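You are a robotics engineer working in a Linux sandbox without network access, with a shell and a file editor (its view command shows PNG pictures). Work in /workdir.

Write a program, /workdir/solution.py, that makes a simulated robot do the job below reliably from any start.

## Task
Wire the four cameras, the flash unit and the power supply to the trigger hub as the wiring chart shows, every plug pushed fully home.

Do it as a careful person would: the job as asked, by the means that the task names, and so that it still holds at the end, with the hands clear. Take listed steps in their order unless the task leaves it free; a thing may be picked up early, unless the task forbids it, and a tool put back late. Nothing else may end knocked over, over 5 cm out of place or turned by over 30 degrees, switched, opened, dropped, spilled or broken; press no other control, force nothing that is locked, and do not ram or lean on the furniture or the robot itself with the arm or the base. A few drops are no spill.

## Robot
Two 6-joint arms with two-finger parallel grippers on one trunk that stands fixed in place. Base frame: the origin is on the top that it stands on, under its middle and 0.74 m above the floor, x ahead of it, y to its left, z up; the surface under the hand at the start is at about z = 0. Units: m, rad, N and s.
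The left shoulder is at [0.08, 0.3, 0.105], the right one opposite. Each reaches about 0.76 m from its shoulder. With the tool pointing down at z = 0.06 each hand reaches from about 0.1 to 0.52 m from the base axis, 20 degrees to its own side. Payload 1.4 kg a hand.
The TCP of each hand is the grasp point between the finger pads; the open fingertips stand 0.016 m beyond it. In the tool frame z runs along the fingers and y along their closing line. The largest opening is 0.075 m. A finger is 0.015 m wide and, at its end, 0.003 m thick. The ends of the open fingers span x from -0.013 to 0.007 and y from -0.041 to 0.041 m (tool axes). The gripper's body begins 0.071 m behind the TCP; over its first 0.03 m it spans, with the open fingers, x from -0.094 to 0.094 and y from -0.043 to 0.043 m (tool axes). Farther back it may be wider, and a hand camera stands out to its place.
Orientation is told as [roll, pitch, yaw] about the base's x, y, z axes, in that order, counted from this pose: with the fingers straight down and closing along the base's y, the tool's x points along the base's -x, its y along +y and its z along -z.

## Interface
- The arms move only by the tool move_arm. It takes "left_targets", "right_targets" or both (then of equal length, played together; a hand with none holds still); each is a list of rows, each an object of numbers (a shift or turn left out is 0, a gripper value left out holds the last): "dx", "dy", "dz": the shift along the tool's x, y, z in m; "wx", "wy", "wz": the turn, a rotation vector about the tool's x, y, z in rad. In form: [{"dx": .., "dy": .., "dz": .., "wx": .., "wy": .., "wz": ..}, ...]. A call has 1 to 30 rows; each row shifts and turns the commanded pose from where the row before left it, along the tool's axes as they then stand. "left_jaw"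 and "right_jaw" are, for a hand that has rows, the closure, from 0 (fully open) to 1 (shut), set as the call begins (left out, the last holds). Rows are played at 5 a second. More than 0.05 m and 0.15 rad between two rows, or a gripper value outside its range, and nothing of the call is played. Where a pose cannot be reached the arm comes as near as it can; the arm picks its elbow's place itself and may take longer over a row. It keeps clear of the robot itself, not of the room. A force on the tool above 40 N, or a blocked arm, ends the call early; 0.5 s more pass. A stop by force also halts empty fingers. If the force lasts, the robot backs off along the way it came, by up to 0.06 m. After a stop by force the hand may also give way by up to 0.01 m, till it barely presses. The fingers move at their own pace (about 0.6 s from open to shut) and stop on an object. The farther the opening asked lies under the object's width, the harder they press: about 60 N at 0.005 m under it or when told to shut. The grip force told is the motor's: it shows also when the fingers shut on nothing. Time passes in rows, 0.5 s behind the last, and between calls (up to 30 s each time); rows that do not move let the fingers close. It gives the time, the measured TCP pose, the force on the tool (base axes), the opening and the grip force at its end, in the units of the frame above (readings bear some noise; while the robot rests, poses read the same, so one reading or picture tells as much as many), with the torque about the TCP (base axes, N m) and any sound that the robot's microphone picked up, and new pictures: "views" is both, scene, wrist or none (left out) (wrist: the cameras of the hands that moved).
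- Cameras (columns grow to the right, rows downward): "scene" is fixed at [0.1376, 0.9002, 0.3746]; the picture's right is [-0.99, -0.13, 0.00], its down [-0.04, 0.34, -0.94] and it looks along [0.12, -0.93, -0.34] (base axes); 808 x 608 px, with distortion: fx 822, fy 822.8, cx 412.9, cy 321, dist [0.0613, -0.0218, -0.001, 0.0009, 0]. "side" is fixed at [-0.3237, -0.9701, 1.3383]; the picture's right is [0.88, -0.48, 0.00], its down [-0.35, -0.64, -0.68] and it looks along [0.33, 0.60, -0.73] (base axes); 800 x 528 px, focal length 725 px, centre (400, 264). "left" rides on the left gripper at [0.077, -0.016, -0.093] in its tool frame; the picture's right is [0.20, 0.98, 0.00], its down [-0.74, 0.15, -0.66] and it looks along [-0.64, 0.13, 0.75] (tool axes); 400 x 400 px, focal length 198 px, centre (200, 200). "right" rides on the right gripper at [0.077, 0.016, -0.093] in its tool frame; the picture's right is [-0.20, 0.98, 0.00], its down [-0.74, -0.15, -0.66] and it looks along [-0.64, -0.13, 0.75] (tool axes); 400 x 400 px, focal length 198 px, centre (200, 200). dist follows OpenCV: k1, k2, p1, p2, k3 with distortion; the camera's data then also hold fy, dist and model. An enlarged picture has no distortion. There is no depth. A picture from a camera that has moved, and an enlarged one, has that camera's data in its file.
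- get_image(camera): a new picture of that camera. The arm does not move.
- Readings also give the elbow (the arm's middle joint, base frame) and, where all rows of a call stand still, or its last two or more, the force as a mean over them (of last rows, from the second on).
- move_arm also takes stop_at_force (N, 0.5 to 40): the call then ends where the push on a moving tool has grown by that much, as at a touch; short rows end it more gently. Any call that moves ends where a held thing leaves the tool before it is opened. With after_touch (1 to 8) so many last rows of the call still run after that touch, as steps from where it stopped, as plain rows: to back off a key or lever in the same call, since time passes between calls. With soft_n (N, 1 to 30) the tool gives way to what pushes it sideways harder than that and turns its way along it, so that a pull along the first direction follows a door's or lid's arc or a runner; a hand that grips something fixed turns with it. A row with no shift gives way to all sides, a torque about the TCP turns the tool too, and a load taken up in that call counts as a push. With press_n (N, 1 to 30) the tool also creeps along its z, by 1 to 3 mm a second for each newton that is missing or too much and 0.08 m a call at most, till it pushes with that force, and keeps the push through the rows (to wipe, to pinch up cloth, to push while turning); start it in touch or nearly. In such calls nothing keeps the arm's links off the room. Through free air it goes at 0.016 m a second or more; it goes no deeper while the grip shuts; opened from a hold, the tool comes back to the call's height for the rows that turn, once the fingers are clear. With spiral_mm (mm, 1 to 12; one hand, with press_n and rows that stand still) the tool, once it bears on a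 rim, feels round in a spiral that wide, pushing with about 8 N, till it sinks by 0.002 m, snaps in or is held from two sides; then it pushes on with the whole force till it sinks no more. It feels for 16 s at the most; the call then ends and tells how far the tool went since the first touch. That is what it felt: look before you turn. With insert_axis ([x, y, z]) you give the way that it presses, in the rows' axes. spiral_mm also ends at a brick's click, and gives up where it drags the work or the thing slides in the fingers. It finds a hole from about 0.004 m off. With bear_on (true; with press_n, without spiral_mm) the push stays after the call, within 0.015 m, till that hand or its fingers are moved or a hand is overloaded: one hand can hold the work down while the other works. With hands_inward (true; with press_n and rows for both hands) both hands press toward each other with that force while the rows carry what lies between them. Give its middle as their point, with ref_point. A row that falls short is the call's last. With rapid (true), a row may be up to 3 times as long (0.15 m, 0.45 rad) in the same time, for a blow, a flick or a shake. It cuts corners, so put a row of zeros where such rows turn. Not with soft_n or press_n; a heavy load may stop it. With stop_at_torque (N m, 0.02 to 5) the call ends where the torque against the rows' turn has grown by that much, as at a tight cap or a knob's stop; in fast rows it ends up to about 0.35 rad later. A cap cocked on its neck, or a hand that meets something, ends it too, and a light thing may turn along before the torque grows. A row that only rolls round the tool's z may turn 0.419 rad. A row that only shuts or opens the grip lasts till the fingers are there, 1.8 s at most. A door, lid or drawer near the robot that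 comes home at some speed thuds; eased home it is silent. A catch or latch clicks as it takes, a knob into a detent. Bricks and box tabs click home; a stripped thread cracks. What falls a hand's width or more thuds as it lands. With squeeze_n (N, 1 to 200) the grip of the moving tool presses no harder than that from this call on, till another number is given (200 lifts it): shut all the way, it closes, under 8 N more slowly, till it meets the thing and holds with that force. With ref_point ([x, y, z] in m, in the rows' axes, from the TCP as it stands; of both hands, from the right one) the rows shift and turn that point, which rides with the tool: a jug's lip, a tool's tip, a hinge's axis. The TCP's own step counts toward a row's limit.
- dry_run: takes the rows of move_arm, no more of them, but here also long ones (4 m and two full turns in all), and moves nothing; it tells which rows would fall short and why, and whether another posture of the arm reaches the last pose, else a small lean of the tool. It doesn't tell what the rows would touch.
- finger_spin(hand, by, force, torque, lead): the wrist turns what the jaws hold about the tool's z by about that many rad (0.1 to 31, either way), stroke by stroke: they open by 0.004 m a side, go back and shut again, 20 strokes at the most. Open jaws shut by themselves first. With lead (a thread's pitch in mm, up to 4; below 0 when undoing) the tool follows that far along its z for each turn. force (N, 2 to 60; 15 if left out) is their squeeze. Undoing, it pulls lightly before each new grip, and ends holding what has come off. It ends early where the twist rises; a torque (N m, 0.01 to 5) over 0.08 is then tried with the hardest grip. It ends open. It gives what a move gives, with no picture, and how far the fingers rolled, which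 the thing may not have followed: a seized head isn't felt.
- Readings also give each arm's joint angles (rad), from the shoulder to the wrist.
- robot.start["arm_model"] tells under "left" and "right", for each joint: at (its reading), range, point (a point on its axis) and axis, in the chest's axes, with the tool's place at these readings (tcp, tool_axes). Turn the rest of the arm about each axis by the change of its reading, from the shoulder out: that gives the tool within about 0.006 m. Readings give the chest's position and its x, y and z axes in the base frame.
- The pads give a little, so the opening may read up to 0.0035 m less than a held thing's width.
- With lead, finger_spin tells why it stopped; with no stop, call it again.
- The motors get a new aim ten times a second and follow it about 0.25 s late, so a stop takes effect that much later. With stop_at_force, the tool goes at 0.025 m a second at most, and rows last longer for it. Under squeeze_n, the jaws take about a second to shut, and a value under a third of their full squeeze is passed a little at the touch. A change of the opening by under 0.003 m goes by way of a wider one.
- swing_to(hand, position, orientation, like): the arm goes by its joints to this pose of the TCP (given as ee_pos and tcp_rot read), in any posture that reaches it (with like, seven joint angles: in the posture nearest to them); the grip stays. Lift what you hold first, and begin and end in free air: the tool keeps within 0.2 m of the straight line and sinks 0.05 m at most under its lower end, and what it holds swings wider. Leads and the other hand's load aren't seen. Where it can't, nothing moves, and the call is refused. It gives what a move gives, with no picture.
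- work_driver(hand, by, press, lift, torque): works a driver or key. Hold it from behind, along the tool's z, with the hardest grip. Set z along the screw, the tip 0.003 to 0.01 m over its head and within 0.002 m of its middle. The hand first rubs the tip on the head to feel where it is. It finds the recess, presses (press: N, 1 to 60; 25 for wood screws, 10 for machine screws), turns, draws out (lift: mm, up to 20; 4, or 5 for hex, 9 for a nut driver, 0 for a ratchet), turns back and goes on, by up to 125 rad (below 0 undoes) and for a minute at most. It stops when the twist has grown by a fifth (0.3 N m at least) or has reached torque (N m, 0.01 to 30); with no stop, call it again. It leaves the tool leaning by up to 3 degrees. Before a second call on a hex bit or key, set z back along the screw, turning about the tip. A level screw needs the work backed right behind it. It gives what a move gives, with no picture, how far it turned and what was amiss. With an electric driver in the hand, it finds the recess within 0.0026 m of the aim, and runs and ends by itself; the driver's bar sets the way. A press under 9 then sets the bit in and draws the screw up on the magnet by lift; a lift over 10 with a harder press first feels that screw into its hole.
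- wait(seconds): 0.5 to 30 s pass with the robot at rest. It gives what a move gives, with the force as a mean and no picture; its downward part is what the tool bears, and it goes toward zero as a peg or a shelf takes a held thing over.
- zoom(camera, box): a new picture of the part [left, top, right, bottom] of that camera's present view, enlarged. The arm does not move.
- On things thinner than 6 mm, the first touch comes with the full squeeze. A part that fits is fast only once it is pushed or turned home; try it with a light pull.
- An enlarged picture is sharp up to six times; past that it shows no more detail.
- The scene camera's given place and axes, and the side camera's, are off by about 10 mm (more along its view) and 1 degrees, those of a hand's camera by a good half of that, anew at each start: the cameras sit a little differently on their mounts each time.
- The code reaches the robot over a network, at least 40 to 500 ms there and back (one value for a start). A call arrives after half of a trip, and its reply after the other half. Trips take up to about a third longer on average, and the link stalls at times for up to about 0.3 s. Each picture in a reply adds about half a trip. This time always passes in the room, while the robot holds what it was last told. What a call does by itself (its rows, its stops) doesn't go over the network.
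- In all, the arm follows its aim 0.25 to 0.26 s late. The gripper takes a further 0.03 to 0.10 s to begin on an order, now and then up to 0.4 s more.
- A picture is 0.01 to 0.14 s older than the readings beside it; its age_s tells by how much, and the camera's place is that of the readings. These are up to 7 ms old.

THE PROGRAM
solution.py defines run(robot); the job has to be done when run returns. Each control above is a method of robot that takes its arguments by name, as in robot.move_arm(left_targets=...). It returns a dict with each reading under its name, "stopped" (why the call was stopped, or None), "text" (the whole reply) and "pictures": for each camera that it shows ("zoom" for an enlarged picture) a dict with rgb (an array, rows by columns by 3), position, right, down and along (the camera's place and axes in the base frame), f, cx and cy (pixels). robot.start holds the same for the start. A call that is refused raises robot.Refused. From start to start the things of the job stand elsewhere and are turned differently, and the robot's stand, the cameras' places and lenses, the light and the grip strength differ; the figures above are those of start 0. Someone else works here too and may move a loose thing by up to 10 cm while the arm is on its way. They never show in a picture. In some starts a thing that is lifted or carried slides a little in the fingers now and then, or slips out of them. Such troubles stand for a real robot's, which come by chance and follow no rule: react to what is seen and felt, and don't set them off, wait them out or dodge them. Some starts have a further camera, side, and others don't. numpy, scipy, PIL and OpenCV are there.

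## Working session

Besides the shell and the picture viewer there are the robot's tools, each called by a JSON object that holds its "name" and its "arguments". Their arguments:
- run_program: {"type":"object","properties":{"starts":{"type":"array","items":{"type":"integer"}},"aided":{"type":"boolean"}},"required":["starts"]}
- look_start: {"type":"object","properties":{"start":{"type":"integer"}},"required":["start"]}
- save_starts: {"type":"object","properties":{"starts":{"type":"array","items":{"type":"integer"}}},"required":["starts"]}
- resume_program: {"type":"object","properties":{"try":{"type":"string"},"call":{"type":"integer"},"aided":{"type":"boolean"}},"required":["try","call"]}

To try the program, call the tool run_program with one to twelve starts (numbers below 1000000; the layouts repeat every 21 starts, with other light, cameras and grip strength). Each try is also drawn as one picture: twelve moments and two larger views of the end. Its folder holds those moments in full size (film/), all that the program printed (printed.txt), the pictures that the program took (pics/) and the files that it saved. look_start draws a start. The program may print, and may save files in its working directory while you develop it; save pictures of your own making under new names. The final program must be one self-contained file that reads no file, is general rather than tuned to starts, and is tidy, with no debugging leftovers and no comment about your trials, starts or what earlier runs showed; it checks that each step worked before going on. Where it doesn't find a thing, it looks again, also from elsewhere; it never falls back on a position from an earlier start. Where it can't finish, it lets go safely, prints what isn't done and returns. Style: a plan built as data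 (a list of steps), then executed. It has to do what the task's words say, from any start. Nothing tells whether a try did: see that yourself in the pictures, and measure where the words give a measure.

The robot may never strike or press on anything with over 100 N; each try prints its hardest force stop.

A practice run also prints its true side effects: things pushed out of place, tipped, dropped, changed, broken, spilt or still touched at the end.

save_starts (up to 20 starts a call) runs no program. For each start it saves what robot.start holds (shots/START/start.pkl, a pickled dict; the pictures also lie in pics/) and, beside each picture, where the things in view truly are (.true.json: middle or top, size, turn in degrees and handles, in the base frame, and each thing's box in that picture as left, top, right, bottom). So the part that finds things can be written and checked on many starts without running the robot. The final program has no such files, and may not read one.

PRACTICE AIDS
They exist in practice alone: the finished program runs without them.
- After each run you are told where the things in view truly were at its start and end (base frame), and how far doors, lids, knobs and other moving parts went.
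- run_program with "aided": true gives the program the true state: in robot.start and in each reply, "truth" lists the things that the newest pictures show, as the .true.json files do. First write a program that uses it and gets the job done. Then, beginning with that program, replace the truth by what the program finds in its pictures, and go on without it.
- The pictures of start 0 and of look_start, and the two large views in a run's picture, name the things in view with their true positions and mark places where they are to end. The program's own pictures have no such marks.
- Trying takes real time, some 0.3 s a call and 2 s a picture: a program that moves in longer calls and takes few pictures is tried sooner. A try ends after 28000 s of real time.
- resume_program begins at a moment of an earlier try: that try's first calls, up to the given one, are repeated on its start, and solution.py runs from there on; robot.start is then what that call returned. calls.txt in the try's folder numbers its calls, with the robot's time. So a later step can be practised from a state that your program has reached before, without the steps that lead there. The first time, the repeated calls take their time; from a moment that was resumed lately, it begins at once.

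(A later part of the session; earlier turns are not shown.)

```bash
cd /workdir && cp -r src old/src_029 && cat sm.sh && for s in 0 2 13 12 5; do echo == $s; grep -E "seat|PRESSED" runs/029_start$s/dbg.txt | cut -c1-170 | head -70; done
```

```text
#!/bin/bash
for d in runs/$1_start*; do echo "== $d"; grep -E "^PLACE|HOME|TROUBLE|Error|Trouble|END|stopped|RELAY|NOT" $d/dbg.txt | cut -c1-110 | awk '/HOME/{printf " -> %s\n",$NF; o=0; next} {if(o)printf "\n"; printf "%s",$0; o=1} END{print ""}'; done
== 0
   seat [   0.2 -164.1   50.5] [-0.1 -0.2  0.3] [-0.1  0.1 -0.1] 0.0 0.91
   seat [ -0.6 -59.1  50.2] [ 0.5 -0.5  0.7] [-0.3  0.4 -0.2] 0.0 0.9
   seat [  0.6 166.1  50.8] [-0.9  0.9 -0.1] [-0.   0.  -0.3] 0.0 0.79
   seat [ 1.1 21.1 48.8] [-1.1 -1.1  0.7] [-0.   0.2 -0.7] 0.0 0.91
   seat [  2.  228.9  50.1] [-1.6 -0.4  0.2] [ 0.2 -0.7 -0.9] 0.0 0.88
   seat [ 1.2 60.3 50.2] [-1.3  1.3  0.3] [-0.1  0.2 -0.8] 0.0 0.9
   seat [  2.6 101.4  49.5] [-1.5 -0.4 -0. ] [-0.3 -0.5 -0.8] 0.0 0.95
   seat [  2.1 300.9  49.7] [-1.5 -0.4 -0.4] [-0.2 -0.4 -0.5] 0.0 0.86
   seat [  -0.3 -225.2   50.4] [ 0.2 -2.1  0.4] [ 0.1  1.  -0.4] 0.0 0.85
   seat [  0.1 -19.1  50.1] [-0.9 -0.1  0.1] [-0.1 -0.2  0.2] 0.0 0.89
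   seat [ -0.9 -97.8  49.8] [ 0.7 -1.9  0.4] [0.1 1.4 0.3] 0.0 0.98
   seat [  -0.8 -299.1   49.7] [ 0.7  0.9 -0.2] [-0.3  0.5 -0.3] 0.0 0.7
   seat [-0.2 61.6 50.5] [-0.3 -0.2  0. ] [0.  0.3 0.1] 0.9 0.91
   seat [  1.1 101.   49.4] [-0.2  0.6  0. ] [-0.3  0.2 -0.3] 0.95 0.95
   seat [ -0.3 166.9  50.7] [-0.1 -0.4  0. ] [-0.   0.4  0.1] 0.79 0.78
   seat [  0.4 228.4  50.2] [-0.1  0.8  0. ] [0.1 0.2 0.2] 0.88 0.88
   seat [  0.6 300.4  49.3] [-0.5  1.5  0. ] [-0.1  0.1  0.2] 0.86 0.86
   PRESSED again [-1.1  0.3  0.4] False
   seat [  0.6 300.4  49.3] [-0.3 -0.1  0. ] [0.  0.2 0.3] 0 0.87
   seat [ 0.  20.  49.5] [-0.4  0.5  0. ] [0.  0.  0.3] 0.91 0.91
   seat [ -0.9 -19.2  50.1] [ 0.4 -0.4  0. ] [-0.   0.1 -0. ] 0.89 0.89
   seat [ -0.1 -59.6  50.9] [-0.4 -0.1 -0. ] [-0.3 -0.1  0.1] 0.9 0.9
   seat [ -0.3 -99.7  50.2] [ 0.2 -0.2 -0. ] [0.1 1.1 0.6] 0.98 0.98
   seat [   0.1 -164.3   50.7] [-3.6  1.3 -0. ] [ 0.1 -2.9 -7. ] 0.91 0.88
   PRESSED again [-1.  -0.5 -0.8] False
   seat [   0.1 -164.3   50.7] [-0.9 -0.1 -0. ] [-0.2 -1.2 -0.2] 0 0.9
   seat [  -0.  -227.3   50.8] [-0.4  0.7 -0. ] [-0.1  0.4 -0.1] 0.85 0.84
   seat [  -0.1 -298.1   49.4] [ 0.4 -0.3 -0. ] [-0.2  0.8  0.1] 0.7 0.71
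   seat [-0.2 61.6 50.5] [-0.1 -0.1  0. ] [-0.1  0.2  0. ] 0.9 0.91
   seat [  1.1 101.   49.4] [-0.3  0.5  0. ] [-0.2  0.  -0.4] 0.95 0.95
   seat [ -0.3 166.9  50.7] [0. 0. 0.] [-0.   0.3  0.2] 0.79 0.79
   seat [  0.4 228.4  50.2] [-0.1  0.3  0. ] [0.1 0.1 0.1] 0.88 0.89
   seat [  0.3 300.3  49.3] [-0.1  1.2  0. ] [0.  0.1 0.1] 0.87 0.87
   PRESSED again [-0.6  0.3  0.7] False
   seat [  0.3 300.3  49.3] [ 0.3 -0.   0.2] [ 0.3  0.3 -0. ] 0 0.87
   seat [ 0.  20.  49.5] [-0.1  0.6  0.1] [0.1 0.1 0.2] 0.91 0.91
   seat [ -0.9 -19.2  50.1] [ 0.3 -0.8  0. ] [-0.2  0.4 -0.2] 0.89 0.9
   PRESSED again [-0.3 -0.5  0.4] False
   seat [ -0.9 -19.2  50.1] [-0.  -0.1  0.4] [0.3 1.3 0.1] 0 0.9
   seat [ -0.1 -59.6  50.9] [-1.   0.4 -0. ] [-0.3 -0.2  0.2] 0.9 0.91
   PRESSED again [-0.6 -0.5  1.9] False
   seat [ -0.1 -59.6  50.9] [-0.5  0.2 -0.1] [-0.2 -0.   0. ] 0 0.9
   seat [ -0.3 -99.7  50.2] [-0.4  0.  -0. ] [0.1 1.  0.7] 0.98 0.98
   seat [  -0.7 -164.3   50.7] [ 0.1 -0.1  0. ] [-0.1 -0.5 -0. ] 0.9 0.9
   seat [  -0.  -227.3   50.8] [-0.1 -0.5 -0. ] [-0.   0.5 -0.3] 0.85 0.84
   seat [  -0.1 -298.1   49.4] [ 0.1 -1.  -0. ] [-0.3  0.6 -0. ] 0.7 0.71
   PRESSED again [ 0.8 -0.1 -0. ] False
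   seat [  -0.1 -298.1   49.4] [0.7 0.  0.1] [0.  0.9 0.4] 0 0.71
   seat [-0.2 61.6 50.5] [-0.2 -0.2  0. ] [-0.1  0.   0.1] 0.9 0.9
   seat [  1.1 101.   49.4] [0. 1. 0.] [-0.3  0.1 -0.3] 0.95 0.95
   PRESSED again [-0.2 -0.9  0.3] False
   seat [  1.1 101.   49.4] [-0.4  0.7  0.3] [-0.2  0.2 -0.3] 0 0.95
   seat [ -0.3 166.9  50.7] [-0.  -0.8  0. ] [-0.1  0.2  0.1] 0.79 0.79
   PRESSED again [ 0.4 -0.6  0.6] False
   seat [ -0.3 166.9  50.7] [-0.1 -0.6  0.1] [ 0.   0.6 -0.1] 0 0.8
   seat [  0.4 228.4  50.2] [-0.4  1.1  0. ] [0.2 0.3 0.3] 0.88 0.89
   PRESSED again [-1.5  0.2  0. ] False
   seat [  0.4 228.4  50.2] [-0.4  1.2  0.4] [0.2 0.2 0.1] 0 0.89
   seat [  0.6 300.3  49.5] [-0.3  0.4  0. ] [ 0.2  0.1 -0.1] 0.87 0.87
   seat [ 0.  20.  49.5] [-1.3  1.3 -0. ] [-0.1  0.1  0.2] 0.91 0.91
   PRESSED again [-0.9 -0.6  0.2] False
   seat [ 0.  20.  49.5] [-0.3 -0.2  0.9] [0.1 0.5 0.6] 0 0.91
   seat [ -0.9 -19.3  50.6] [-0.6  0.2 -0. ] [ 0.   0.5 -0.1] 0.9 0.9
   seat [ -0.6 -59.4  50.8] [-0.1 -0.1 -0. ] [-0.3  0.4  0. ] 0.9 0.91
   seat [ -0.3 -99.7  50.2] [-0.5  0.5 -0. ] [0.1 1.  0.7] 0.98 0.98
   seat [  -0.7 -164.3   50.7] [0.  0.4 0. ] [-0.1 -0.4  0.1] 0.9 0.9
   seat [  -0.  -227.3   50.8] [-0.7  0.6 -0. ] [-0.1  0.6 -0.1] 0.85 0.85
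   seat [   0.5 -298.1   49.6] [ 0.1 -1.1 -0. ] [-0.1  0.4 -0.1] 0.71 0.71
   PRESSED again [-0.4 -0.1 -0.6] False
   seat [   0.5 -298.1   49.6] [ 0.4 -0.7 -0.2] [ 0.   0.4 -0.1] 0 0.72
== 2
   seat [  1.4 165.8  49.4] [-1.1  0.2  0.4] [ 0.1 -0.6 -0.6] 0.0 0.76
   seat [ 1.3 21.4 50.6] [-1.2  0.4  0.5] [-0.4  0.2 -1. ] 0.0 0.87
   seat [  0.2 -59.4  50.7] [-0.3  0.5 -0. ] [-0.3 -0.3 -0.2] 0.0 0.92
   seat [  -0.8 -164.1   50.9] [ 0.2 -0.4  0.2] [-0.5 -0.4 -0.6] 0.0 0.92
   seat [  1.6 -18.5  50.5] [-1.4  0.4  0.3] [-0.2  0.2 -0.7] 0.0 0.87
   seat [  -0.7 -226.9   51. ] [-0.  -0.2  0. ] [-0.1  0.1 -0.4] 0.0 0.88
   seat [ -0.4 -98.6  50.1] [ 0.8 -1.4  0.2] [-0.1  1.  -0.2] 0.0 0.99
   seat [  -1.6 -299.6   50. ] [ 1.1 -0.3  0. ] [-0.3  0.7 -0.8] 0.0 0.81
   seat [  2.1 229.5  49.4] [-1.3 -1.2 -0. ] [ 0.1 -0.6 -0.9] 0.0 0.87
   seat [ 0.4 61.3 50.3] [-0.6 -0.1  0.5] [-0.  -0.2 -0.6] 0.0 0.88
   seat [  1.  101.1  49.1] [-1.2  0.1  0. ] [-0.3 -0.6 -0.9] 0.0 0.94
   seat [  0.5 301.2  49.6] [-0.4 -1.2 -0.4] [ 0.   0.2 -0.4] 0.0 0.86
   seat [  0.2 -18.1  50.8] [ 0.3 -0.5  0.1] [-0.2  0.1  0. ] 0.87 0.87
   seat [ 0.  21.8 51.1] [-0.2 -0.1  0. ] [-0.1  0.5  0. ] 0.87 0.88
   seat [-0.3 61.2 50.8] [0.2 0.2 0. ] [-0.1 -0.2 -0.8] 0.88 0.88
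   seat [ -0.3 101.2  49.1] [0.6 0.4 0.1] [-0.4 -0.2 -0.3] 0.94 0.93
   seat [  0.3 166.   49.8] [0.  0.8 0. ] [0.1 0.2 0.8] 0.76 0.77
   PRESSED again [-0.1 -0.1  0.6] False
   seat [  0.3 166.   49.8] [0.1 0.9 0.5] [0.2 0.5 0.6] 0 0.77
   seat [  0.8 228.3  49.3] [0.2 0.8 0.1] [-0.1  0.   0.2] 0.87 0.86
   PRESSED again [ 0.2 -0.2 -0. ] False
   seat [  0.8 228.3  49.3] [-0.4  0.6  0.5] [ 0.3 -0.1  0. ] 0 0.87
   seat [  0.2 300.1  49.1] [0.4 0.3 0. ] [-0.  0.  0.] 0.86 0.85
   seat [ -0.1 -58.9  50.6] [ 0.2 -0.7  0. ] [-0.2 -0.7  0. ] 0.92 0.93
   seat [   0.4 -100.    50.3] [-0.1  0.1 -0. ] [-0.1  0.5  0.3] 0.99 0.99
   seat [  -0.6 -164.4   51.2] [-0.  0. -0.] [-0.3  0.1  0. ] 0.92 0.92
   seat [  -0.7 -227.1   51. ] [ 0.5 -0.   0. ] [-0.  -0.  -0.1] 0.88 0.88
   seat [  -0.5 -299.9   50.1] [-0.3  0.4 -0. ] [-0.3  0.2  0. ] 0.81 0.82
   seat [  0.2 -18.1  50.8] [0.6 0.  0.1] [-0.2  0.1 -0. ] 0.87 0.86
   seat [ 0.  21.8 51.1] [-0.9 -0.9 -0. ] [-0.1  0.5 -0. ] 0.87 0.88
   PRESSED again [-0.4  0.4  0.3] False
   seat [ 0.  21.8 51.1] [-0.2  0.6  0.2] [-0.1  0.7  0.1] 0 0.88
   seat [-0.3 61.2 50.8] [0.1 0.2 0. ] [-0.1 -0.2 -0.8] 0.88 0.88
   seat [ -0.3 101.2  49.1] [0.3 0.6 0. ] [-0.3 -0.1 -0.3] 0.94 0.94
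   seat [  0.3 167.   50.3] [-0.5 -0.2 -0. ] [ 0.2  0.3 -0.1] 0.77 0.77
   seat [  0.4 228.9  49.8] [-0.   0.2  0. ] [0.2 0.1 0.1] 0.87 0.87
   seat [  0.2 300.1  49.1] [0.3 1.5 0. ] [-0.1  0.  -0.1] 0.86 0.84
   PRESSED again [ 0.6 -0.5  0.5] False
   seat [  0.2 300.1  49.1] [-0.2  1.3  0.3] [-0.1 -0.2  0.2] 0 0.84
   seat [ -0.1 -58.9  50.6] [ 0. -1.  0.] [-0.3 -0.7 -0. ] 0.92 0.93
   PRESSED again [ 1.  -0.3 -0. ] False
   seat [ -0.1 -58.9  50.6] [ 0.  -0.7  0.2] [-0.3 -0.5 -0.1] 0 0.93
   seat [   0.4 -100.    50.3] [-0.   0.3 -0. ] [-0.1  0.5  0.4] 0.99 0.98
   seat [  -0.6 -164.4   51.2] [-0.3  0.6 -0. ] [-0.3 -0.   0.1] 0.92 0.92
   seat [  -0.7 -227.1   51. ] [ 0.1 -0.2 -0. ] [-0.1  0.3 -0.1] 0.88 0.89
   seat [  -0.5 -299.9   50.1] [-0.4  1.2 -0.1] [-0.3  0.4  0.2] 0.81 0.82
   PRESSED again [0.1 1.1 0.5] False
   seat [  -0.5 -299.9   50.1] [ 0.4 -0.3 -0.3] [-0.1  0.7  0.5] 0 0.82
   seat [  0.2 -18.1  50.8] [0.7 0.1 0.1] [-0.2  0.1  0.1] 0.87 0.87
   seat [-0.2 22.4 51.3] [-0.2 -0.4  0. ] [-0.   0.2  0. ] 0.88 0.88
   seat [-0.3 61.2 50.8] [0.  0.5 0. ] [-0.1 -0.  -0.7] 0.88 0.89
   PRESSED again [ 0.5  0.2 -0.6] False
   seat [-0.3 61.2 50.8] [0.3 1.1 0.7] [ 0.3 -0.4 -0.5] 0 0.89
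   seat [ -0.3 101.2  49.1] [0.3 0.7 0. ] [-0.3 -0.1 -0.3] 0.94 0.94
   PRESSED again [2.6 0.4 1.1] False
   seat [ -0.3 101.2  49.1] [ 0.2 -0.2  0.8] [-0.1 -0.1 -0.1] 0 0.95
   seat [  0.3 167.   50.3] [-0.3 -0.3  0. ] [ 0.2  0.2 -0.2] 0.77 0.78
   seat [  0.4 228.9  49.8] [0.1 0.7 0. ] [0.2 0.1 0.2] 0.87 0.87
   seat [ -0.1 301.3  49.5] [-0.3 -0.1 -0. ] [-0.   0.   0.1] 0.84 0.85
   seat [ -0.1 -59.6  50.8] [-0.2  0.1 -0. ] [-0.2 -0.1 -0. ] 0.93 0.93
   seat [   0.4 -100.    50.3] [ 0.2 -0.2 -0. ] [-0.1  0.6  0.3] 0.99 0.99
   seat [  -0.6 -164.4   51.2] [ 0.2 -0.3  0. ] [-0.3  0.2 -0.1] 0.92 0.92
   seat [  -0.7 -227.1   51. ] [0.5 0.1 0. ] [-0.1  0.1 -0.1] 0.88 0.88
   seat [  -0.1 -300.2   49.8] [-0.  -0.1 -0. ] [-0.   0.1 -0. ] 0.82 0.82
   seat [  0.2 -18.1  50.8] [-0.5 -0.3  0. ] [-0.1  0.2 -0. ] 0.87 0.87
   seat [-0.2 22.4 51.3] [ 0.3 -0.   0. ] [-0.1  0.2  0. ] 0.88 0.88
   seat [-0.1 62.2 51.5] [ 0.  -0.4 -0. ] [ 0.3 -0.  -0. ] 0.89 0.89
   seat [ -0.1 101.   49.9] [0.6 0.9 0. ] [-0.1 -0.1  0.1] 0.95 0.95
   PRESSED again [0.4 0.3 0.5] False
   seat [ -0.1 101.   49.9] [0.4 0.3 0.7] [-0.2  0.6 -0.3] 0 0.95
== 13
   seat [   0.7 -163.9   50.2] [-0.6 -1.1  0.8] [ 0.  -0.3 -0.4] 0.0 0.92
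   seat [ -0.2 -58.7  49.2] [-0.5 -0.7  0.6] [-0.1 -0.2 -0.7] 0.0 0.91
   seat [-0.6 20.4 50.2] [ 0.1  0.3 -0.1] [ 0.1  0.9 -0.7] 0.0 0.92
   seat [ -0.5 165.2  49.8] [-0.   1.   0.5] [-0.   0.   0.3] 0.0 0.83
   seat [  1.1 300.   49.5] [-0.9  1.2 -0.2] [-0.1 -0.1 -0.6] 0.0 0.89
   seat [  1.4 100.5  49. ] [-0.6 -0.3  0.1] [-0.2 -0.1 -0.9] 0.0 0.96
   seat [ 0.6 60.6 49.5] [-1.  -0.6  0.1] [-0.1  0.3 -0.7] 0.0 0.92
   seat [  0.7 227.6  49.7] [-0.6  1.1  0.3] [ 0.   0.2 -0. ] 0.0 0.91
   seat [   0.3 -225.6   50.5] [-0.5 -1.4  0.6] [0.3 0.  0.3] 0.0 0.88
   seat [ -1.2 -19.4  51. ] [-0.5  0.1 -0.2] [-0.6 -0.8  0.7] 0.0 0.92
   seat [ -1.2 -98.6  50.3] [ 0.8 -0.7  0.1] [-0.1  1.1  0.4] 0.0 0.99
   seat [   0.8 -298.6   49.5] [ 0.2  0.2 -0.1] [0.1 0.7 0.1] 0.0 0.78
   seat [ -0.7 -59.5  49.7] [-0.1 -0.   0. ] [-0.   0.1  0.2] 0.91 0.92
   seat [-0.6 20.7 50.1] [ 0.4 -0.4  0. ] [ 0.  -0.1 -0. ] 0.92 0.92
   seat [-0.3 60.1 49.5] [0.8 0.1 0.1] [-0.1 -0.1 -0. ] 0.92 0.91
   PRESSED again [1.2 0.8 0.7] False
   seat [-0.3 60.1 49.5] [0.  0.5 0.6] [0.1 0.3 0. ] 0 0.92
   seat [  0.9 100.2  49. ] [-0.5  0.3 -0. ] [-0.   0.1  0. ] 0.96 0.97
   seat [ -0.5 166.2  50.3] [ 0.  -0.9  0. ] [-0.1 -0.1 -0.1] 0.83 0.83
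   PRESSED again [ 0.9 -0.7  0.5] False
   seat [ -0.5 166.2  50.3] [-0.2 -0.8  0. ] [ 0.1  0.2 -0.1] 0 0.83
   seat [  0.  228.6  50. ] [-0.3 -0.4  0. ] [ 0.1  0.1 -0. ] 0.91 0.91
   seat [  0.2 301.2  49.2] [-0.3 -1.4 -0. ] [0.1 0.2 0.7] 0.89 0.9
   PRESSED again [-1.1  1.2  0.3] False
   seat [  0.2 301.2  49.2] [-0.4 -0.7 -0.1] [-0.  -0.1  0.8] 0 0.9
   seat [ -1.7 -19.3  50.8] [-0.   0.4  0. ] [-0.3 -0.3  0.1] 0.92 0.92
   seat [ -0.4 -99.3  50.4] [-0.5 -0.5 -0. ] [-0.1  0.6  0.5] 0.99 0.99
   seat [   0.1 -165.    50.9] [-0.4  0.2  0. ] [ 0.  -0.2  0.2] 0.92 0.92
   seat [  -0.2 -227.    51.1] [-0.1  0.5 -0. ] [ 0.1  0.1 -0.6] 0.88 0.88
   seat [   1.  -298.4   49.5] [-0.  -0.7 -0. ] [-0.   0.3 -0.1] 0.78 0.79
   seat [ -0.7 -59.5  49.7] [0.3 0.1 0. ] [-0.1 -0.   0.3] 0.91 0.93
   seat [-0.6 20.7 50.1] [0.2 0.2 0. ] [ 0.1  0.1 -0. ] 0.92 0.92
   seat [-0.3 60.6 50.1] [0.1 0.3 0. ] [0.1 0.2 0.1] 0.92 0.92
   seat [  0.9 100.2  49. ] [-0.2  1.  -0. ] [-0.   0.2  0. ] 0.96 0.97
   PRESSED again [-0.4 -0.7 -0.5] False
   seat [  0.9 100.2  49. ] [0.  0.9 0. ] [0.  0.4 0.1] 0 0.97
   seat [ -0.7 165.4  50.3] [ 0.2 -0.1  0. ] [0.  0.1 0. ] 0.83 0.83
   seat [  0.  228.6  50. ] [ 0.  -0.9  0. ] [0.1 0.2 0. ] 0.91 0.91
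   PRESSED again [ 0.3  0.7 -0.9] False
   seat [  0.  228.6  50. ] [-0.2 -1.   0.3] [ 0.1  0.1 -0.1] 0 0.91
   seat [ -0.2 300.6  49.1] [ 0.1 -0.8  0. ] [-0.  0.  0.] 0.9 0.9
   PRESSED again [ 0.2 -0.3  0.3] False
   seat [ -0.2 300.6  49.1] [-0.1 -1.   0.4] [-0.1 -0.2 -0.1] 0 0.9
   seat [ -1.7 -19.3  50.8] [ 1.2 -1.3  0.1] [-0.3 -0.  -0.1] 0.92 0.93
   PRESSED again [ 0.5  0.4 -1.3] False
   seat [ -1.7 -19.3  50.8] [ 0.5 -0.8  0.3] [-0.4  0.6 -0.2] 0 0.93
   seat [ -0.4 -99.3  50.4] [-0.5 -0.6 -0. ] [-0.1  0.6  0.6] 0.99 0.99
   PRESSED again [-1.3 -0.9  0.4] False
   seat [ -0.4 -99.3  50.4] [ 0.1 -0.4 -0.1] [0.1 0.6 0.5] 0 0.99
   seat [   0.1 -165.    50.9] [-0.8  1.2  0. ] [-0.  -0.2  0.3] 0.92 0.92
   PRESSED again [-0.4  0.4  1.3] False
   seat [   0.1 -165.    50.9] [-0.7  1.3  0.2] [-0.  -0.2  0.7] 0 0.93
   seat [  -0.2 -227.    51.1] [-0.2  0.2 -0. ] [ 0.1  0.2 -0.6] 0.88 0.88
   seat [   1.  -298.4   49.5] [-0.   0.2 -0. ] [0.1 0.4 0.1] 0.78 0.79
   seat [ -0.7 -59.5  49.7] [0.2 0.2 0. ] [-0.  -0.   0.3] 0.91 0.92
   seat [-0.6 20.7 50.1] [-0.4 -0.4 -0. ] [ 0.2  0.  -0. ] 0.92 0.92
   seat [-0.3 60.6 50.1] [-0.1  0.   0. ] [0.1 0.1 0.1] 0.92 0.92
   seat [  0.9 101.1  49. ] [0.1 0.1 0. ] [0.  0.2 0.1] 0.97 0.97
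   seat [ -0.7 165.4  50.3] [0.2 0.3 0. ] [-0.   0.1  0.1] 0.83 0.83
   seat [ -0.2 227.7  50.3] [-0.4  1.5 -0. ] [0.2 0.3 0.1] 0.91 0.92
   PRESSED again [0.3 1.4 0.2] False
   seat [ -0.2 227.7  50.3] [-0.1  1.1  0. ] [0.2 0.4 0.1] 0 0.91
   seat [ -0.3 299.6  49.6] [-0.3 -0.3 -0. ] [ 0.  0. -0.] 0.9 0.9
   seat [ -1.1 -20.   51.2] [-0.6  0.4 -0. ] [-0.3  0.2 -0. ] 0.93 0.93
   seat [ -0.4 -99.7  50.3] [0.2 0.9 0. ] [0.1 0.1 0.1] 0.99 0.99
   PRESSED again [ 0.2 -0.7 -0.2] False
   seat [ -0.4 -99.7  50.3] [-0.1  0.1  0.1] [0.1 0.2 0. ] 0 0.99
   seat [  -0.6 -163.6   51.1] [ 0.4 -0.8  0. ] [0.  0.2 0.1] 0.93 0.92
   seat [  -0.2 -227.    51.1] [-0.4  0.2 -0. ] [ 0.1  0.3 -0.6] 0.88 0.88
   seat [   1.  -298.4   49.5] [-0.  -0.5 -0. ] [0.  0.4 0. ] 0.78 0.79
== 12
   seat [  2.1 166.1  49.5] [-1.6 -0.2  0.7] [-0.4  0.2 -0.8] 0.0 0.83
   seat [ 1.7 21.2 49.6] [-0.9  0.4  0.3] [-0.1  0.  -0.4] 0.0 0.91
   seat [  0.6 -59.9  50.9] [-1.1 -0.4 -0.2] [0.  0.6 0.5] 0.0 0.93
   seat [  -0.7 -163.4   50.7] [-0.4 -1.2  0.7] [ 0.   0.1 -0.1] 0.0 0.94
   seat [  1.9 -18.7  49.1] [-1.3  0.2  0.6] [-0.5 -0.3 -0.5] 0.0 0.92
   seat [  -2.3 -227.7   50.9] [1.1 0.6 0.5] [-0.3 -0.3 -0.5] 0.0 0.91
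   seat [  0.5 -98.7  49.8] [-0.3 -1.4  0.4] [0.4 1.1 0.5] 0.0 0.99
   seat [   1.1 -299.7   50.7] [-0.3 -0.4 -1.2] [-0.1  1.3 -0.2] 0.0 0.84
   seat [ 2.7 60.3 48.5] [-1.8  0.4  1.3] [-0.4 -0.1 -1.3] 0.0 0.91
   seat [  1.7 229.9  49.7] [-1.2 -0.7  0.3] [ 0.  -0.7 -0.4] 0.0 0.91
   seat [  2.5 101.4  49.1] [-1.3 -0.  -0.3] [-0.3 -0.3 -0.9] 0.0 0.96
   seat [  1.7 300.7  49. ] [-1.4  0.7  0. ] [-0.5 -0.5 -0.5] 0.0 0.89
   seat [  0.6 -18.5  49.8] [0.1 0.5 0. ] [-0.4  0.6  0.7] 0.92 0.92
   seat [ 0.8 21.6 49.9] [-0.6 -0.2 -0. ] [0.  0.4 0. ] 0.91 0.92
   seat [ 0.9 60.7 49.8] [-0.4  0.   0. ] [-0.2  0.7  0. ] 0.91 0.92
   seat [  1.2 101.4  48.7] [-0.   0.2  0. ] [-0.3  0.1 -0. ] 0.96 0.96
   seat [  0.5 165.9  50.2] [-0.4 -0.3  0. ] [-0.1  0.7  1. ] 0.83 0.84
   seat [  0.5 229.2  50. ] [-0.1 -0.1  0. ] [0.  0.1 0.1] 0.91 0.91
   seat [  0.3 301.4  49. ] [-0.2 -1.3  0. ] [-0.3  0.1 -0.1] 0.89 0.9
   PRESSED again [ 0.2  1.3 -0.6] False
   seat [  0.3 301.4  49. ] [-0.1 -0.4  0.2] [-0.1 -0.   0.3] 0 0.9
   seat [ -0.4 -60.2  50.7] [ 0.1 -0.1  0. ] [-0.   0.4  0. ] 0.93 0.93
   seat [   0.1 -100.1   50.2] [ 0.2 -0.6  0. ] [0.2 1.4 1. ] 0.99 0.99
   PRESSED again [ 0.8 -1.1  0.3] False
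   seat [   0.1 -100.1   50.2] [ 0.7 -0.4  0.1] [-0.2  0.9 -0.1] 0 0.99
   seat [  -1.2 -164.6   51.4] [-0.2  0.8  0. ] [-0.   0.2  0.1] 0.94 0.93
   seat [  -1.2 -227.1   51.4] [-0.2  0.2 -0.1] [-0.3  0.7 -0.8] 0.91 0.92
   seat [   0.9 -300.1   49.4] [-0.4  1.1 -0. ] [-0.1  0.5 -0.1] 0.84 0.84
   PRESSED again [-1.  -0.8  0.4] False
   seat [   0.9 -300.1   49.4] [-0.2 -0.3  0.4] [0.4 1.2 0.4] 0 0.83
   seat [  0.6 -18.5  49.8] [-0.3  0.   0. ] [-0.3  0.8  0.7] 0.92 0.92
   seat [ 0.8 21.6 49.9] [0.  0.2 0. ] [-0.   0.3  0.1] 0.91 0.92
   seat [ 0.9 60.7 49.8] [-0.5 -0.4  0. ] [-0.2  0.5 -0.1] 0.91 0.92
   seat [  1.2 101.4  48.7] [0.3 0.1 0. ] [-0.4 -0.  -0.3] 0.96 0.96
   seat [  0.5 165.9  50.2] [0.1 0.4 0. ] [-0.2  0.6  1.1] 0.83 0.83
   seat [  0.5 229.2  50. ] [-0.   0.3  0. ] [0.1 0.1 0.2] 0.91 0.91
   seat [  0.2 301.   49.1] [-0.1  0.8  0. ] [-0.1 -0.2  0.1] 0.9 0.89
   PRESSED again [-0.5 -0.2 -0.6] False
   seat [  0.2 301.   49.1] [-0.2  0.8  0.1] [-0.  -0.   0.1] 0 0.9
   seat [ -0.4 -60.2  50.7] [0.2 0.  0.1] [0.  0.2 0.1] 0.93 0.92
   seat [   0.8 -100.4   50.3] [-0.3  0.3 -0. ] [-0.1  0.2 -0.1] 0.99 0.99
   seat [  -1.2 -164.6   51.4] [ 0.1 -0.1  0. ] [-0.   0.3 -0.1] 0.94 0.94
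   seat [  -1.2 -227.1   51.4] [ 0.2 -0.8 -0. ] [-0.2  0.7 -0.8] 0.91 0.92
   seat [   0.6 -300.3   49.8] [0.1 1.  0. ] [ 0.3  0.3 -0. ] 0.83 0.84
   PRESSED again [0.2 0.6 0.5] False
   seat [   0.6 -300.3   49.8] [-0.1  0.1 -0.1] [ 0.1  0.5 -0.1] 0 0.83
   seat [  0.6 -18.5  49.8] [0.6 0.5 0.1] [-0.5  0.6  0.7] 0.92 0.91
   seat [ 0.8 21.6 49.9] [-0.  -0.9  0. ] [-0.2  0.2 -0.1] 0.91 0.91
   PRESSED again [0.3 0.6 1.2] False
   seat [ 0.8 21.6 49.9] [-0.4 -0.4  0.4] [-0.   0.3 -0.2] 0 0.92
   seat [ 0.9 60.7 49.8] [0.1 0.5 0.1] [-0.2  0.7 -0. ] 0.91 0.92
   seat [  1.2 101.4  48.7] [0.5 0.5 0. ] [-0.3  0.1 -0.1] 0.96 0.96
   seat [  0.5 165.9  50.2] [-0.1  0.8  0. ] [-0.1  0.7  1.2] 0.83 0.83
   PRESSED again [-0.4 -0.2  0.8] False
   seat [  0.5 165.9  50.2] [-0.4  0.5  0.2] [0.  0.9 0.2] 0 0.85
   seat [  0.5 229.2  50. ] [-0.3  0.1  0. ] [0.1 0.2 0.2] 0.91 0.91
   seat [ -0.  301.8  49.2] [0.4 0.1 0. ] [0.  0.1 0.1] 0.9 0.89
   seat [ -0.4 -60.2  50.7] [0.4 0.4 0.1] [0.1 0.1 0. ] 0.93 0.92
   seat [   0.8 -100.4   50.3] [ 0.1 -0.3  0. ] [-0.1  0.3 -0. ] 0.99 0.99
   seat [  -1.2 -164.6   51.4] [0.  0.1 0. ] [-0.   0.2 -0.1] 0.94 0.94
   seat [  -1.2 -227.1   51.4] [ 0.1 -1.  -0. ] [-0.3  0.7 -0.9] 0.91 0.92
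   PRESSED again [-0.7  2.   1.7] False
   seat [  -1.2 -227.1   51.4] [ 0.3 -0.6  0. ] [0.  0.9 0.6] 0 0.92
   seat [   0.6 -300.2   49.7] [0.4 1.1 0. ] [ 0.2 -0.   0.1] 0.83 0.83
   PRESSED again [0.7 0.5 1.3] False
   seat [   0.6 -300.2   49.7] [0.2 0.3 0. ] [-0.   0.2 -0.3] 0 0.83
   seat [  0.6 -18.5  49.8] [ 0.1 -0.6  0. ] [-0.4  0.5  0.6] 0.92 0.92
   PRESSED again [ 0.1  0.2 -1.5] False
   seat [  0.6 -18.5  49.8] [-0.1  0.2  0.3] [-0.2  0.8  0.7] 0 0.92
   seat [ 0.4 21.2 50.3] [-0.7 -0.7 -0. ] [ 0.1  0.1 -0. ] 0.92 0.92
== 5
   seat [   0.4 -165.    51.2] [-0.5  0.2  0.5] [ 0.  -0.2  0. ] 0.0 0.94
   seat [  0.8 -59.7  51.2] [-0.9  0.3  0.1] [-0.2 -0.2  0.4] 0.0 0.93
   seat [ 2.  60.2 49.6] [-1.5  0.5 -0. ] [-0.3  1.1 -0.5] 0.0 0.89
   seat [  0.2 229.   49.2] [-0.6  0.3  0.6] [ 0.  -0.7 -0.1] 0.0 0.89
   seat [  1.4 166.2  49.3] [-1.  -0.2  0.5] [-0.3  0.2 -0.3] 0.0 0.76
   seat [ 1.5 20.8 49.1] [-0.5  1.   0.7] [-0.2  0.5 -0.5] 0.0 0.89
   seat [  2.  301.6  49. ] [-1.4 -0.2 -0.3] [-0.4 -0.  -0.5] 0.0 0.83
   seat [  2.7 100.6  48.5] [-0.9  1.3  0.3] [-0.3 -0.2 -0.8] 0.0 0.95
   seat [ -0.4 -19.5  51.7] [ 0.3 -0.1  0.1] [-0.4  0.2 -0. ] 0.0 0.93
   seat [   0.1 -227.6   51.2] [-0.4  0.3  0. ] [ 0.   0.2 -0. ] 0.0 0.89
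   seat [ -0.4 -99.2  50.8] [ 0.1  0.1 -0.4] [-0.   0.9  0.4] 0.0 0.99
   seat [  -0.2 -298.3   50.2] [ 0.6 -0.9 -0.7] [-0.1  1.6 -0.3] 0.0 0.71
   seat [ 1.  21.8 49.8] [-0.4 -0.6  0. ] [-0.1  0.1 -0.1] 0.89 0.89
   seat [ 0.5 60.7 49.6] [-0.2  0.7  0.1] [-0.  -1.4 -0.2] 0.89 0.9
   seat [  1.7 101.9  48.8] [-0.8 -1.1 -0. ] [-0.2  0.  -0.1] 0.95 0.95
   PRESSED again [-0.4  0.5  0.3] False
   seat [  1.7 101.9  48.8] [-0.4 -0.3  0. ] [-0.1  0.1  0.3] 0 0.95
   seat [  0.4 166.   49.8] [-0.1  0.7  0. ] [-0.1  0.5  0.3] 0.76 0.76
   seat [ -0.4 229.3  49.8] [0.3 0.4 0. ] [-0.1  0.2  0.5] 0.89 0.89
   seat [  0.6 301.4  48.7] [0.1 0.3 0. ] [-0.3  0.2  0.2] 0.83 0.83
   seat [ -0.1 -19.6  51.8] [-0.4  0.2 -0. ] [-0.5  0.3  0.1] 0.93 0.93
   seat [ -0.1 -59.4  51.2] [ 0.5 -0.2  0. ] [-0.1  0.5 -0.1] 0.93 0.93
   seat [ -0.3 -99.1  50.5] [ 0.3 -1.2 -0. ] [-0.1  0.9  0.3] 0.99 0.99
   PRESSED again [0.3 0.5 0.3] False
   seat [ -0.3 -99.1  50.5] [ 0.6 -0.2 -0.1] [-0.2  0.7 -0.2] 0 0.99
   seat [  -0.1 -164.8   51.7] [-0.1 -0.3  0. ] [0.  0.4 0.1] 0.94 0.94
   seat [  -0.2 -227.4   51.2] [-0.2  0.1  0. ] [0.1 0.4 0. ] 0.89 0.89
   seat [   0.4 -299.2   49.5] [-0.1  0.1 -0. ] [-0.1  0.7 -0. ] 0.71 0.72
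   seat [ 1.  21.8 49.8] [-0.5 -0.6  0. ] [-0.1  0.3 -0.1] 0.89 0.89
   seat [ 0.5 60.7 49.6] [-0.6  0.7  0. ] [ 0.1 -1.3 -0.2] 0.89 0.9
   PRESSED again [ 0.5  0.7 -0.1] False
   seat [ 0.5 60.7 49.6] [-0.5  0.3  0.4] [ 0.3 -1.   0.4] 0 0.9
   seat [  1.4 101.6  48.8] [-0.1  0.6  0. ] [-0.1  0.4  0. ] 0.95 0.95
   seat [  0.4 166.   49.8] [-0.2  0.1  0. ] [-0.2  0.3  0.2] 0.76 0.76
   seat [ -0.4 229.3  49.8] [ 0.2 -0.   0. ] [-0.1  0.2  0.4] 0.89 0.89
   seat [  0.6 301.4  48.7] [-0.1  0.3  0. ] [-0.3  0.2  0.3] 0.83 0.83
   seat [ -0.1 -19.6  51.8] [-0.4  0.2 -0. ] [-0.4  0.2  0.1] 0.93 0.93
   seat [ -0.1 -59.4  51.2] [ 0.3 -0.3  0. ] [-0.2  0.5 -0.1] 0.93 0.93
   seat [  0.3 -99.3  50.4] [ 0.4 -0.5  0. ] [-0.1  0.1 -0.1] 0.99 0.99
   seat [  -0.1 -164.8   51.7] [-0.5  0.5  0. ] [0.1 0.2 0.2] 0.94 0.94
   seat [  -0.2 -227.4   51.2] [-0.1  0.6  0. ] [0.  0.3 0.1] 0.89 0.9
   seat [   0.4 -299.2   49.5] [ 0.1  0.4 -0. ] [-0.1  0.7 -0. ] 0.71 0.73
   seat [ 1.  21.8 49.8] [0.  0.1 0. ] [-0.2  0.2 -0.1] 0.89 0.89
   seat [-0. 61. 50.] [0.1 0.5 0. ] [ 0.1 -0.2  0.1] 0.9 0.9
   seat [  1.4 101.6  48.8] [-0.1 -0.3  0. ] [-0.1  0.2 -0.1] 0.95 0.95
   seat [  0.4 166.   49.8] [-0.2  0.5  0. ] [-0.1  0.4  0.3] 0.76 0.76
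   seat [ -0.4 229.3  49.8] [ 0.4 -0.4  0. ] [-0.1  0.   0.4] 0.89 0.89
   seat [  0.6 301.4  48.7] [0.2 0.5 0. ] [-0.3  0.2  0.3] 0.83 0.83
   seat [ -0.1 -19.6  51.8] [ 0.2 -0.2  0. ] [-0.3  0.2  0.1] 0.93 0.93
   seat [ -0.1 -59.4  51.2] [ 0.4 -0.5  0. ] [-0.2  0.6 -0.1] 0.93 0.93
   seat [  0.3 -99.3  50.4] [ 0.5 -0.3  0. ] [-0.1  0.2 -0.1] 0.99 0.99
   seat [  -0.1 -164.8   51.7] [-0.4  1.1  0. ] [0.1 0.1 0.3] 0.94 0.94
   PRESSED again [-0.2 -0.2  1. ] False
   seat [  -0.1 -164.8   51.7] [-0.1 -0.4  0.1] [0.1 1.  0.2] 0 0.94
   seat [  -0.2 -227.4   51.2] [-0.  0.  0.] [0.  0.5 0.1] 0.89 0.89
   seat [   0.4 -299.2   49.5] [-0.   0.1 -0. ] [-0.1  0.7 -0. ] 0.71 0.73
   seat [ 1.  21.8 49.8] [-0.6 -0.7  0. ] [-0.1  0.1 -0.1] 0.89 0.89
   seat [-0. 61. 50.] [-0.   0.3  0. ] [ 0.2 -0.3  0.1] 0.9 0.9
   seat [  1.4 101.6  48.8] [-0.3 -0.3  0. ] [-0.1  0.1 -0.1] 0.95 0.95
   seat [  0.4 166.   49.8] [0.1 0.1 0. ] [-0.2  0.3  0.2] 0.76 0.76
   seat [ -0.4 229.3  49.8] [ 0.4 -0.3  0. ] [-0.1  0.2  0.4] 0.89 0.89
   seat [  0.6 301.4  48.7] [0.1 0.2 0. ] [-0.3  0.2  0.2] 0.83 0.83
   seat [ -0.1 -19.6  51.8] [-0.4 -0.  -0. ] [-0.4  0.2  0.1] 0.93 0.93
   seat [ -0.1 -59.4  51.2] [0.3 0.  0. ] [-0.2  0.5 -0. ] 0.93 0.93
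   seat [  0.3 -99.3  50.4] [ 0.3 -0.5  0. ] [-0.2  0.3 -0.1] 0.99 0.99
   seat [  -0.2 -165.2   51.9] [-0.4  0.7  0. ] [ 0.1  0.2 -0. ] 0.94 0.94
   seat [  -0.2 -227.4   51.2] [0.3 0.1 0. ] [0.  0.4 0. ] 0.89 0.89
   seat [   0.4 -299.2   49.5] [-0.1  1.  -0. ] [-0.1  0.6  0.1] 0.71 0.72
   PRESSED again [ 0.3 -0.2  0. ] False
   seat [   0.4 -299.2   49.5] [ 0.6 -0.4 -0.1] [-0.1  0.8 -0.6] 0 0.73
```

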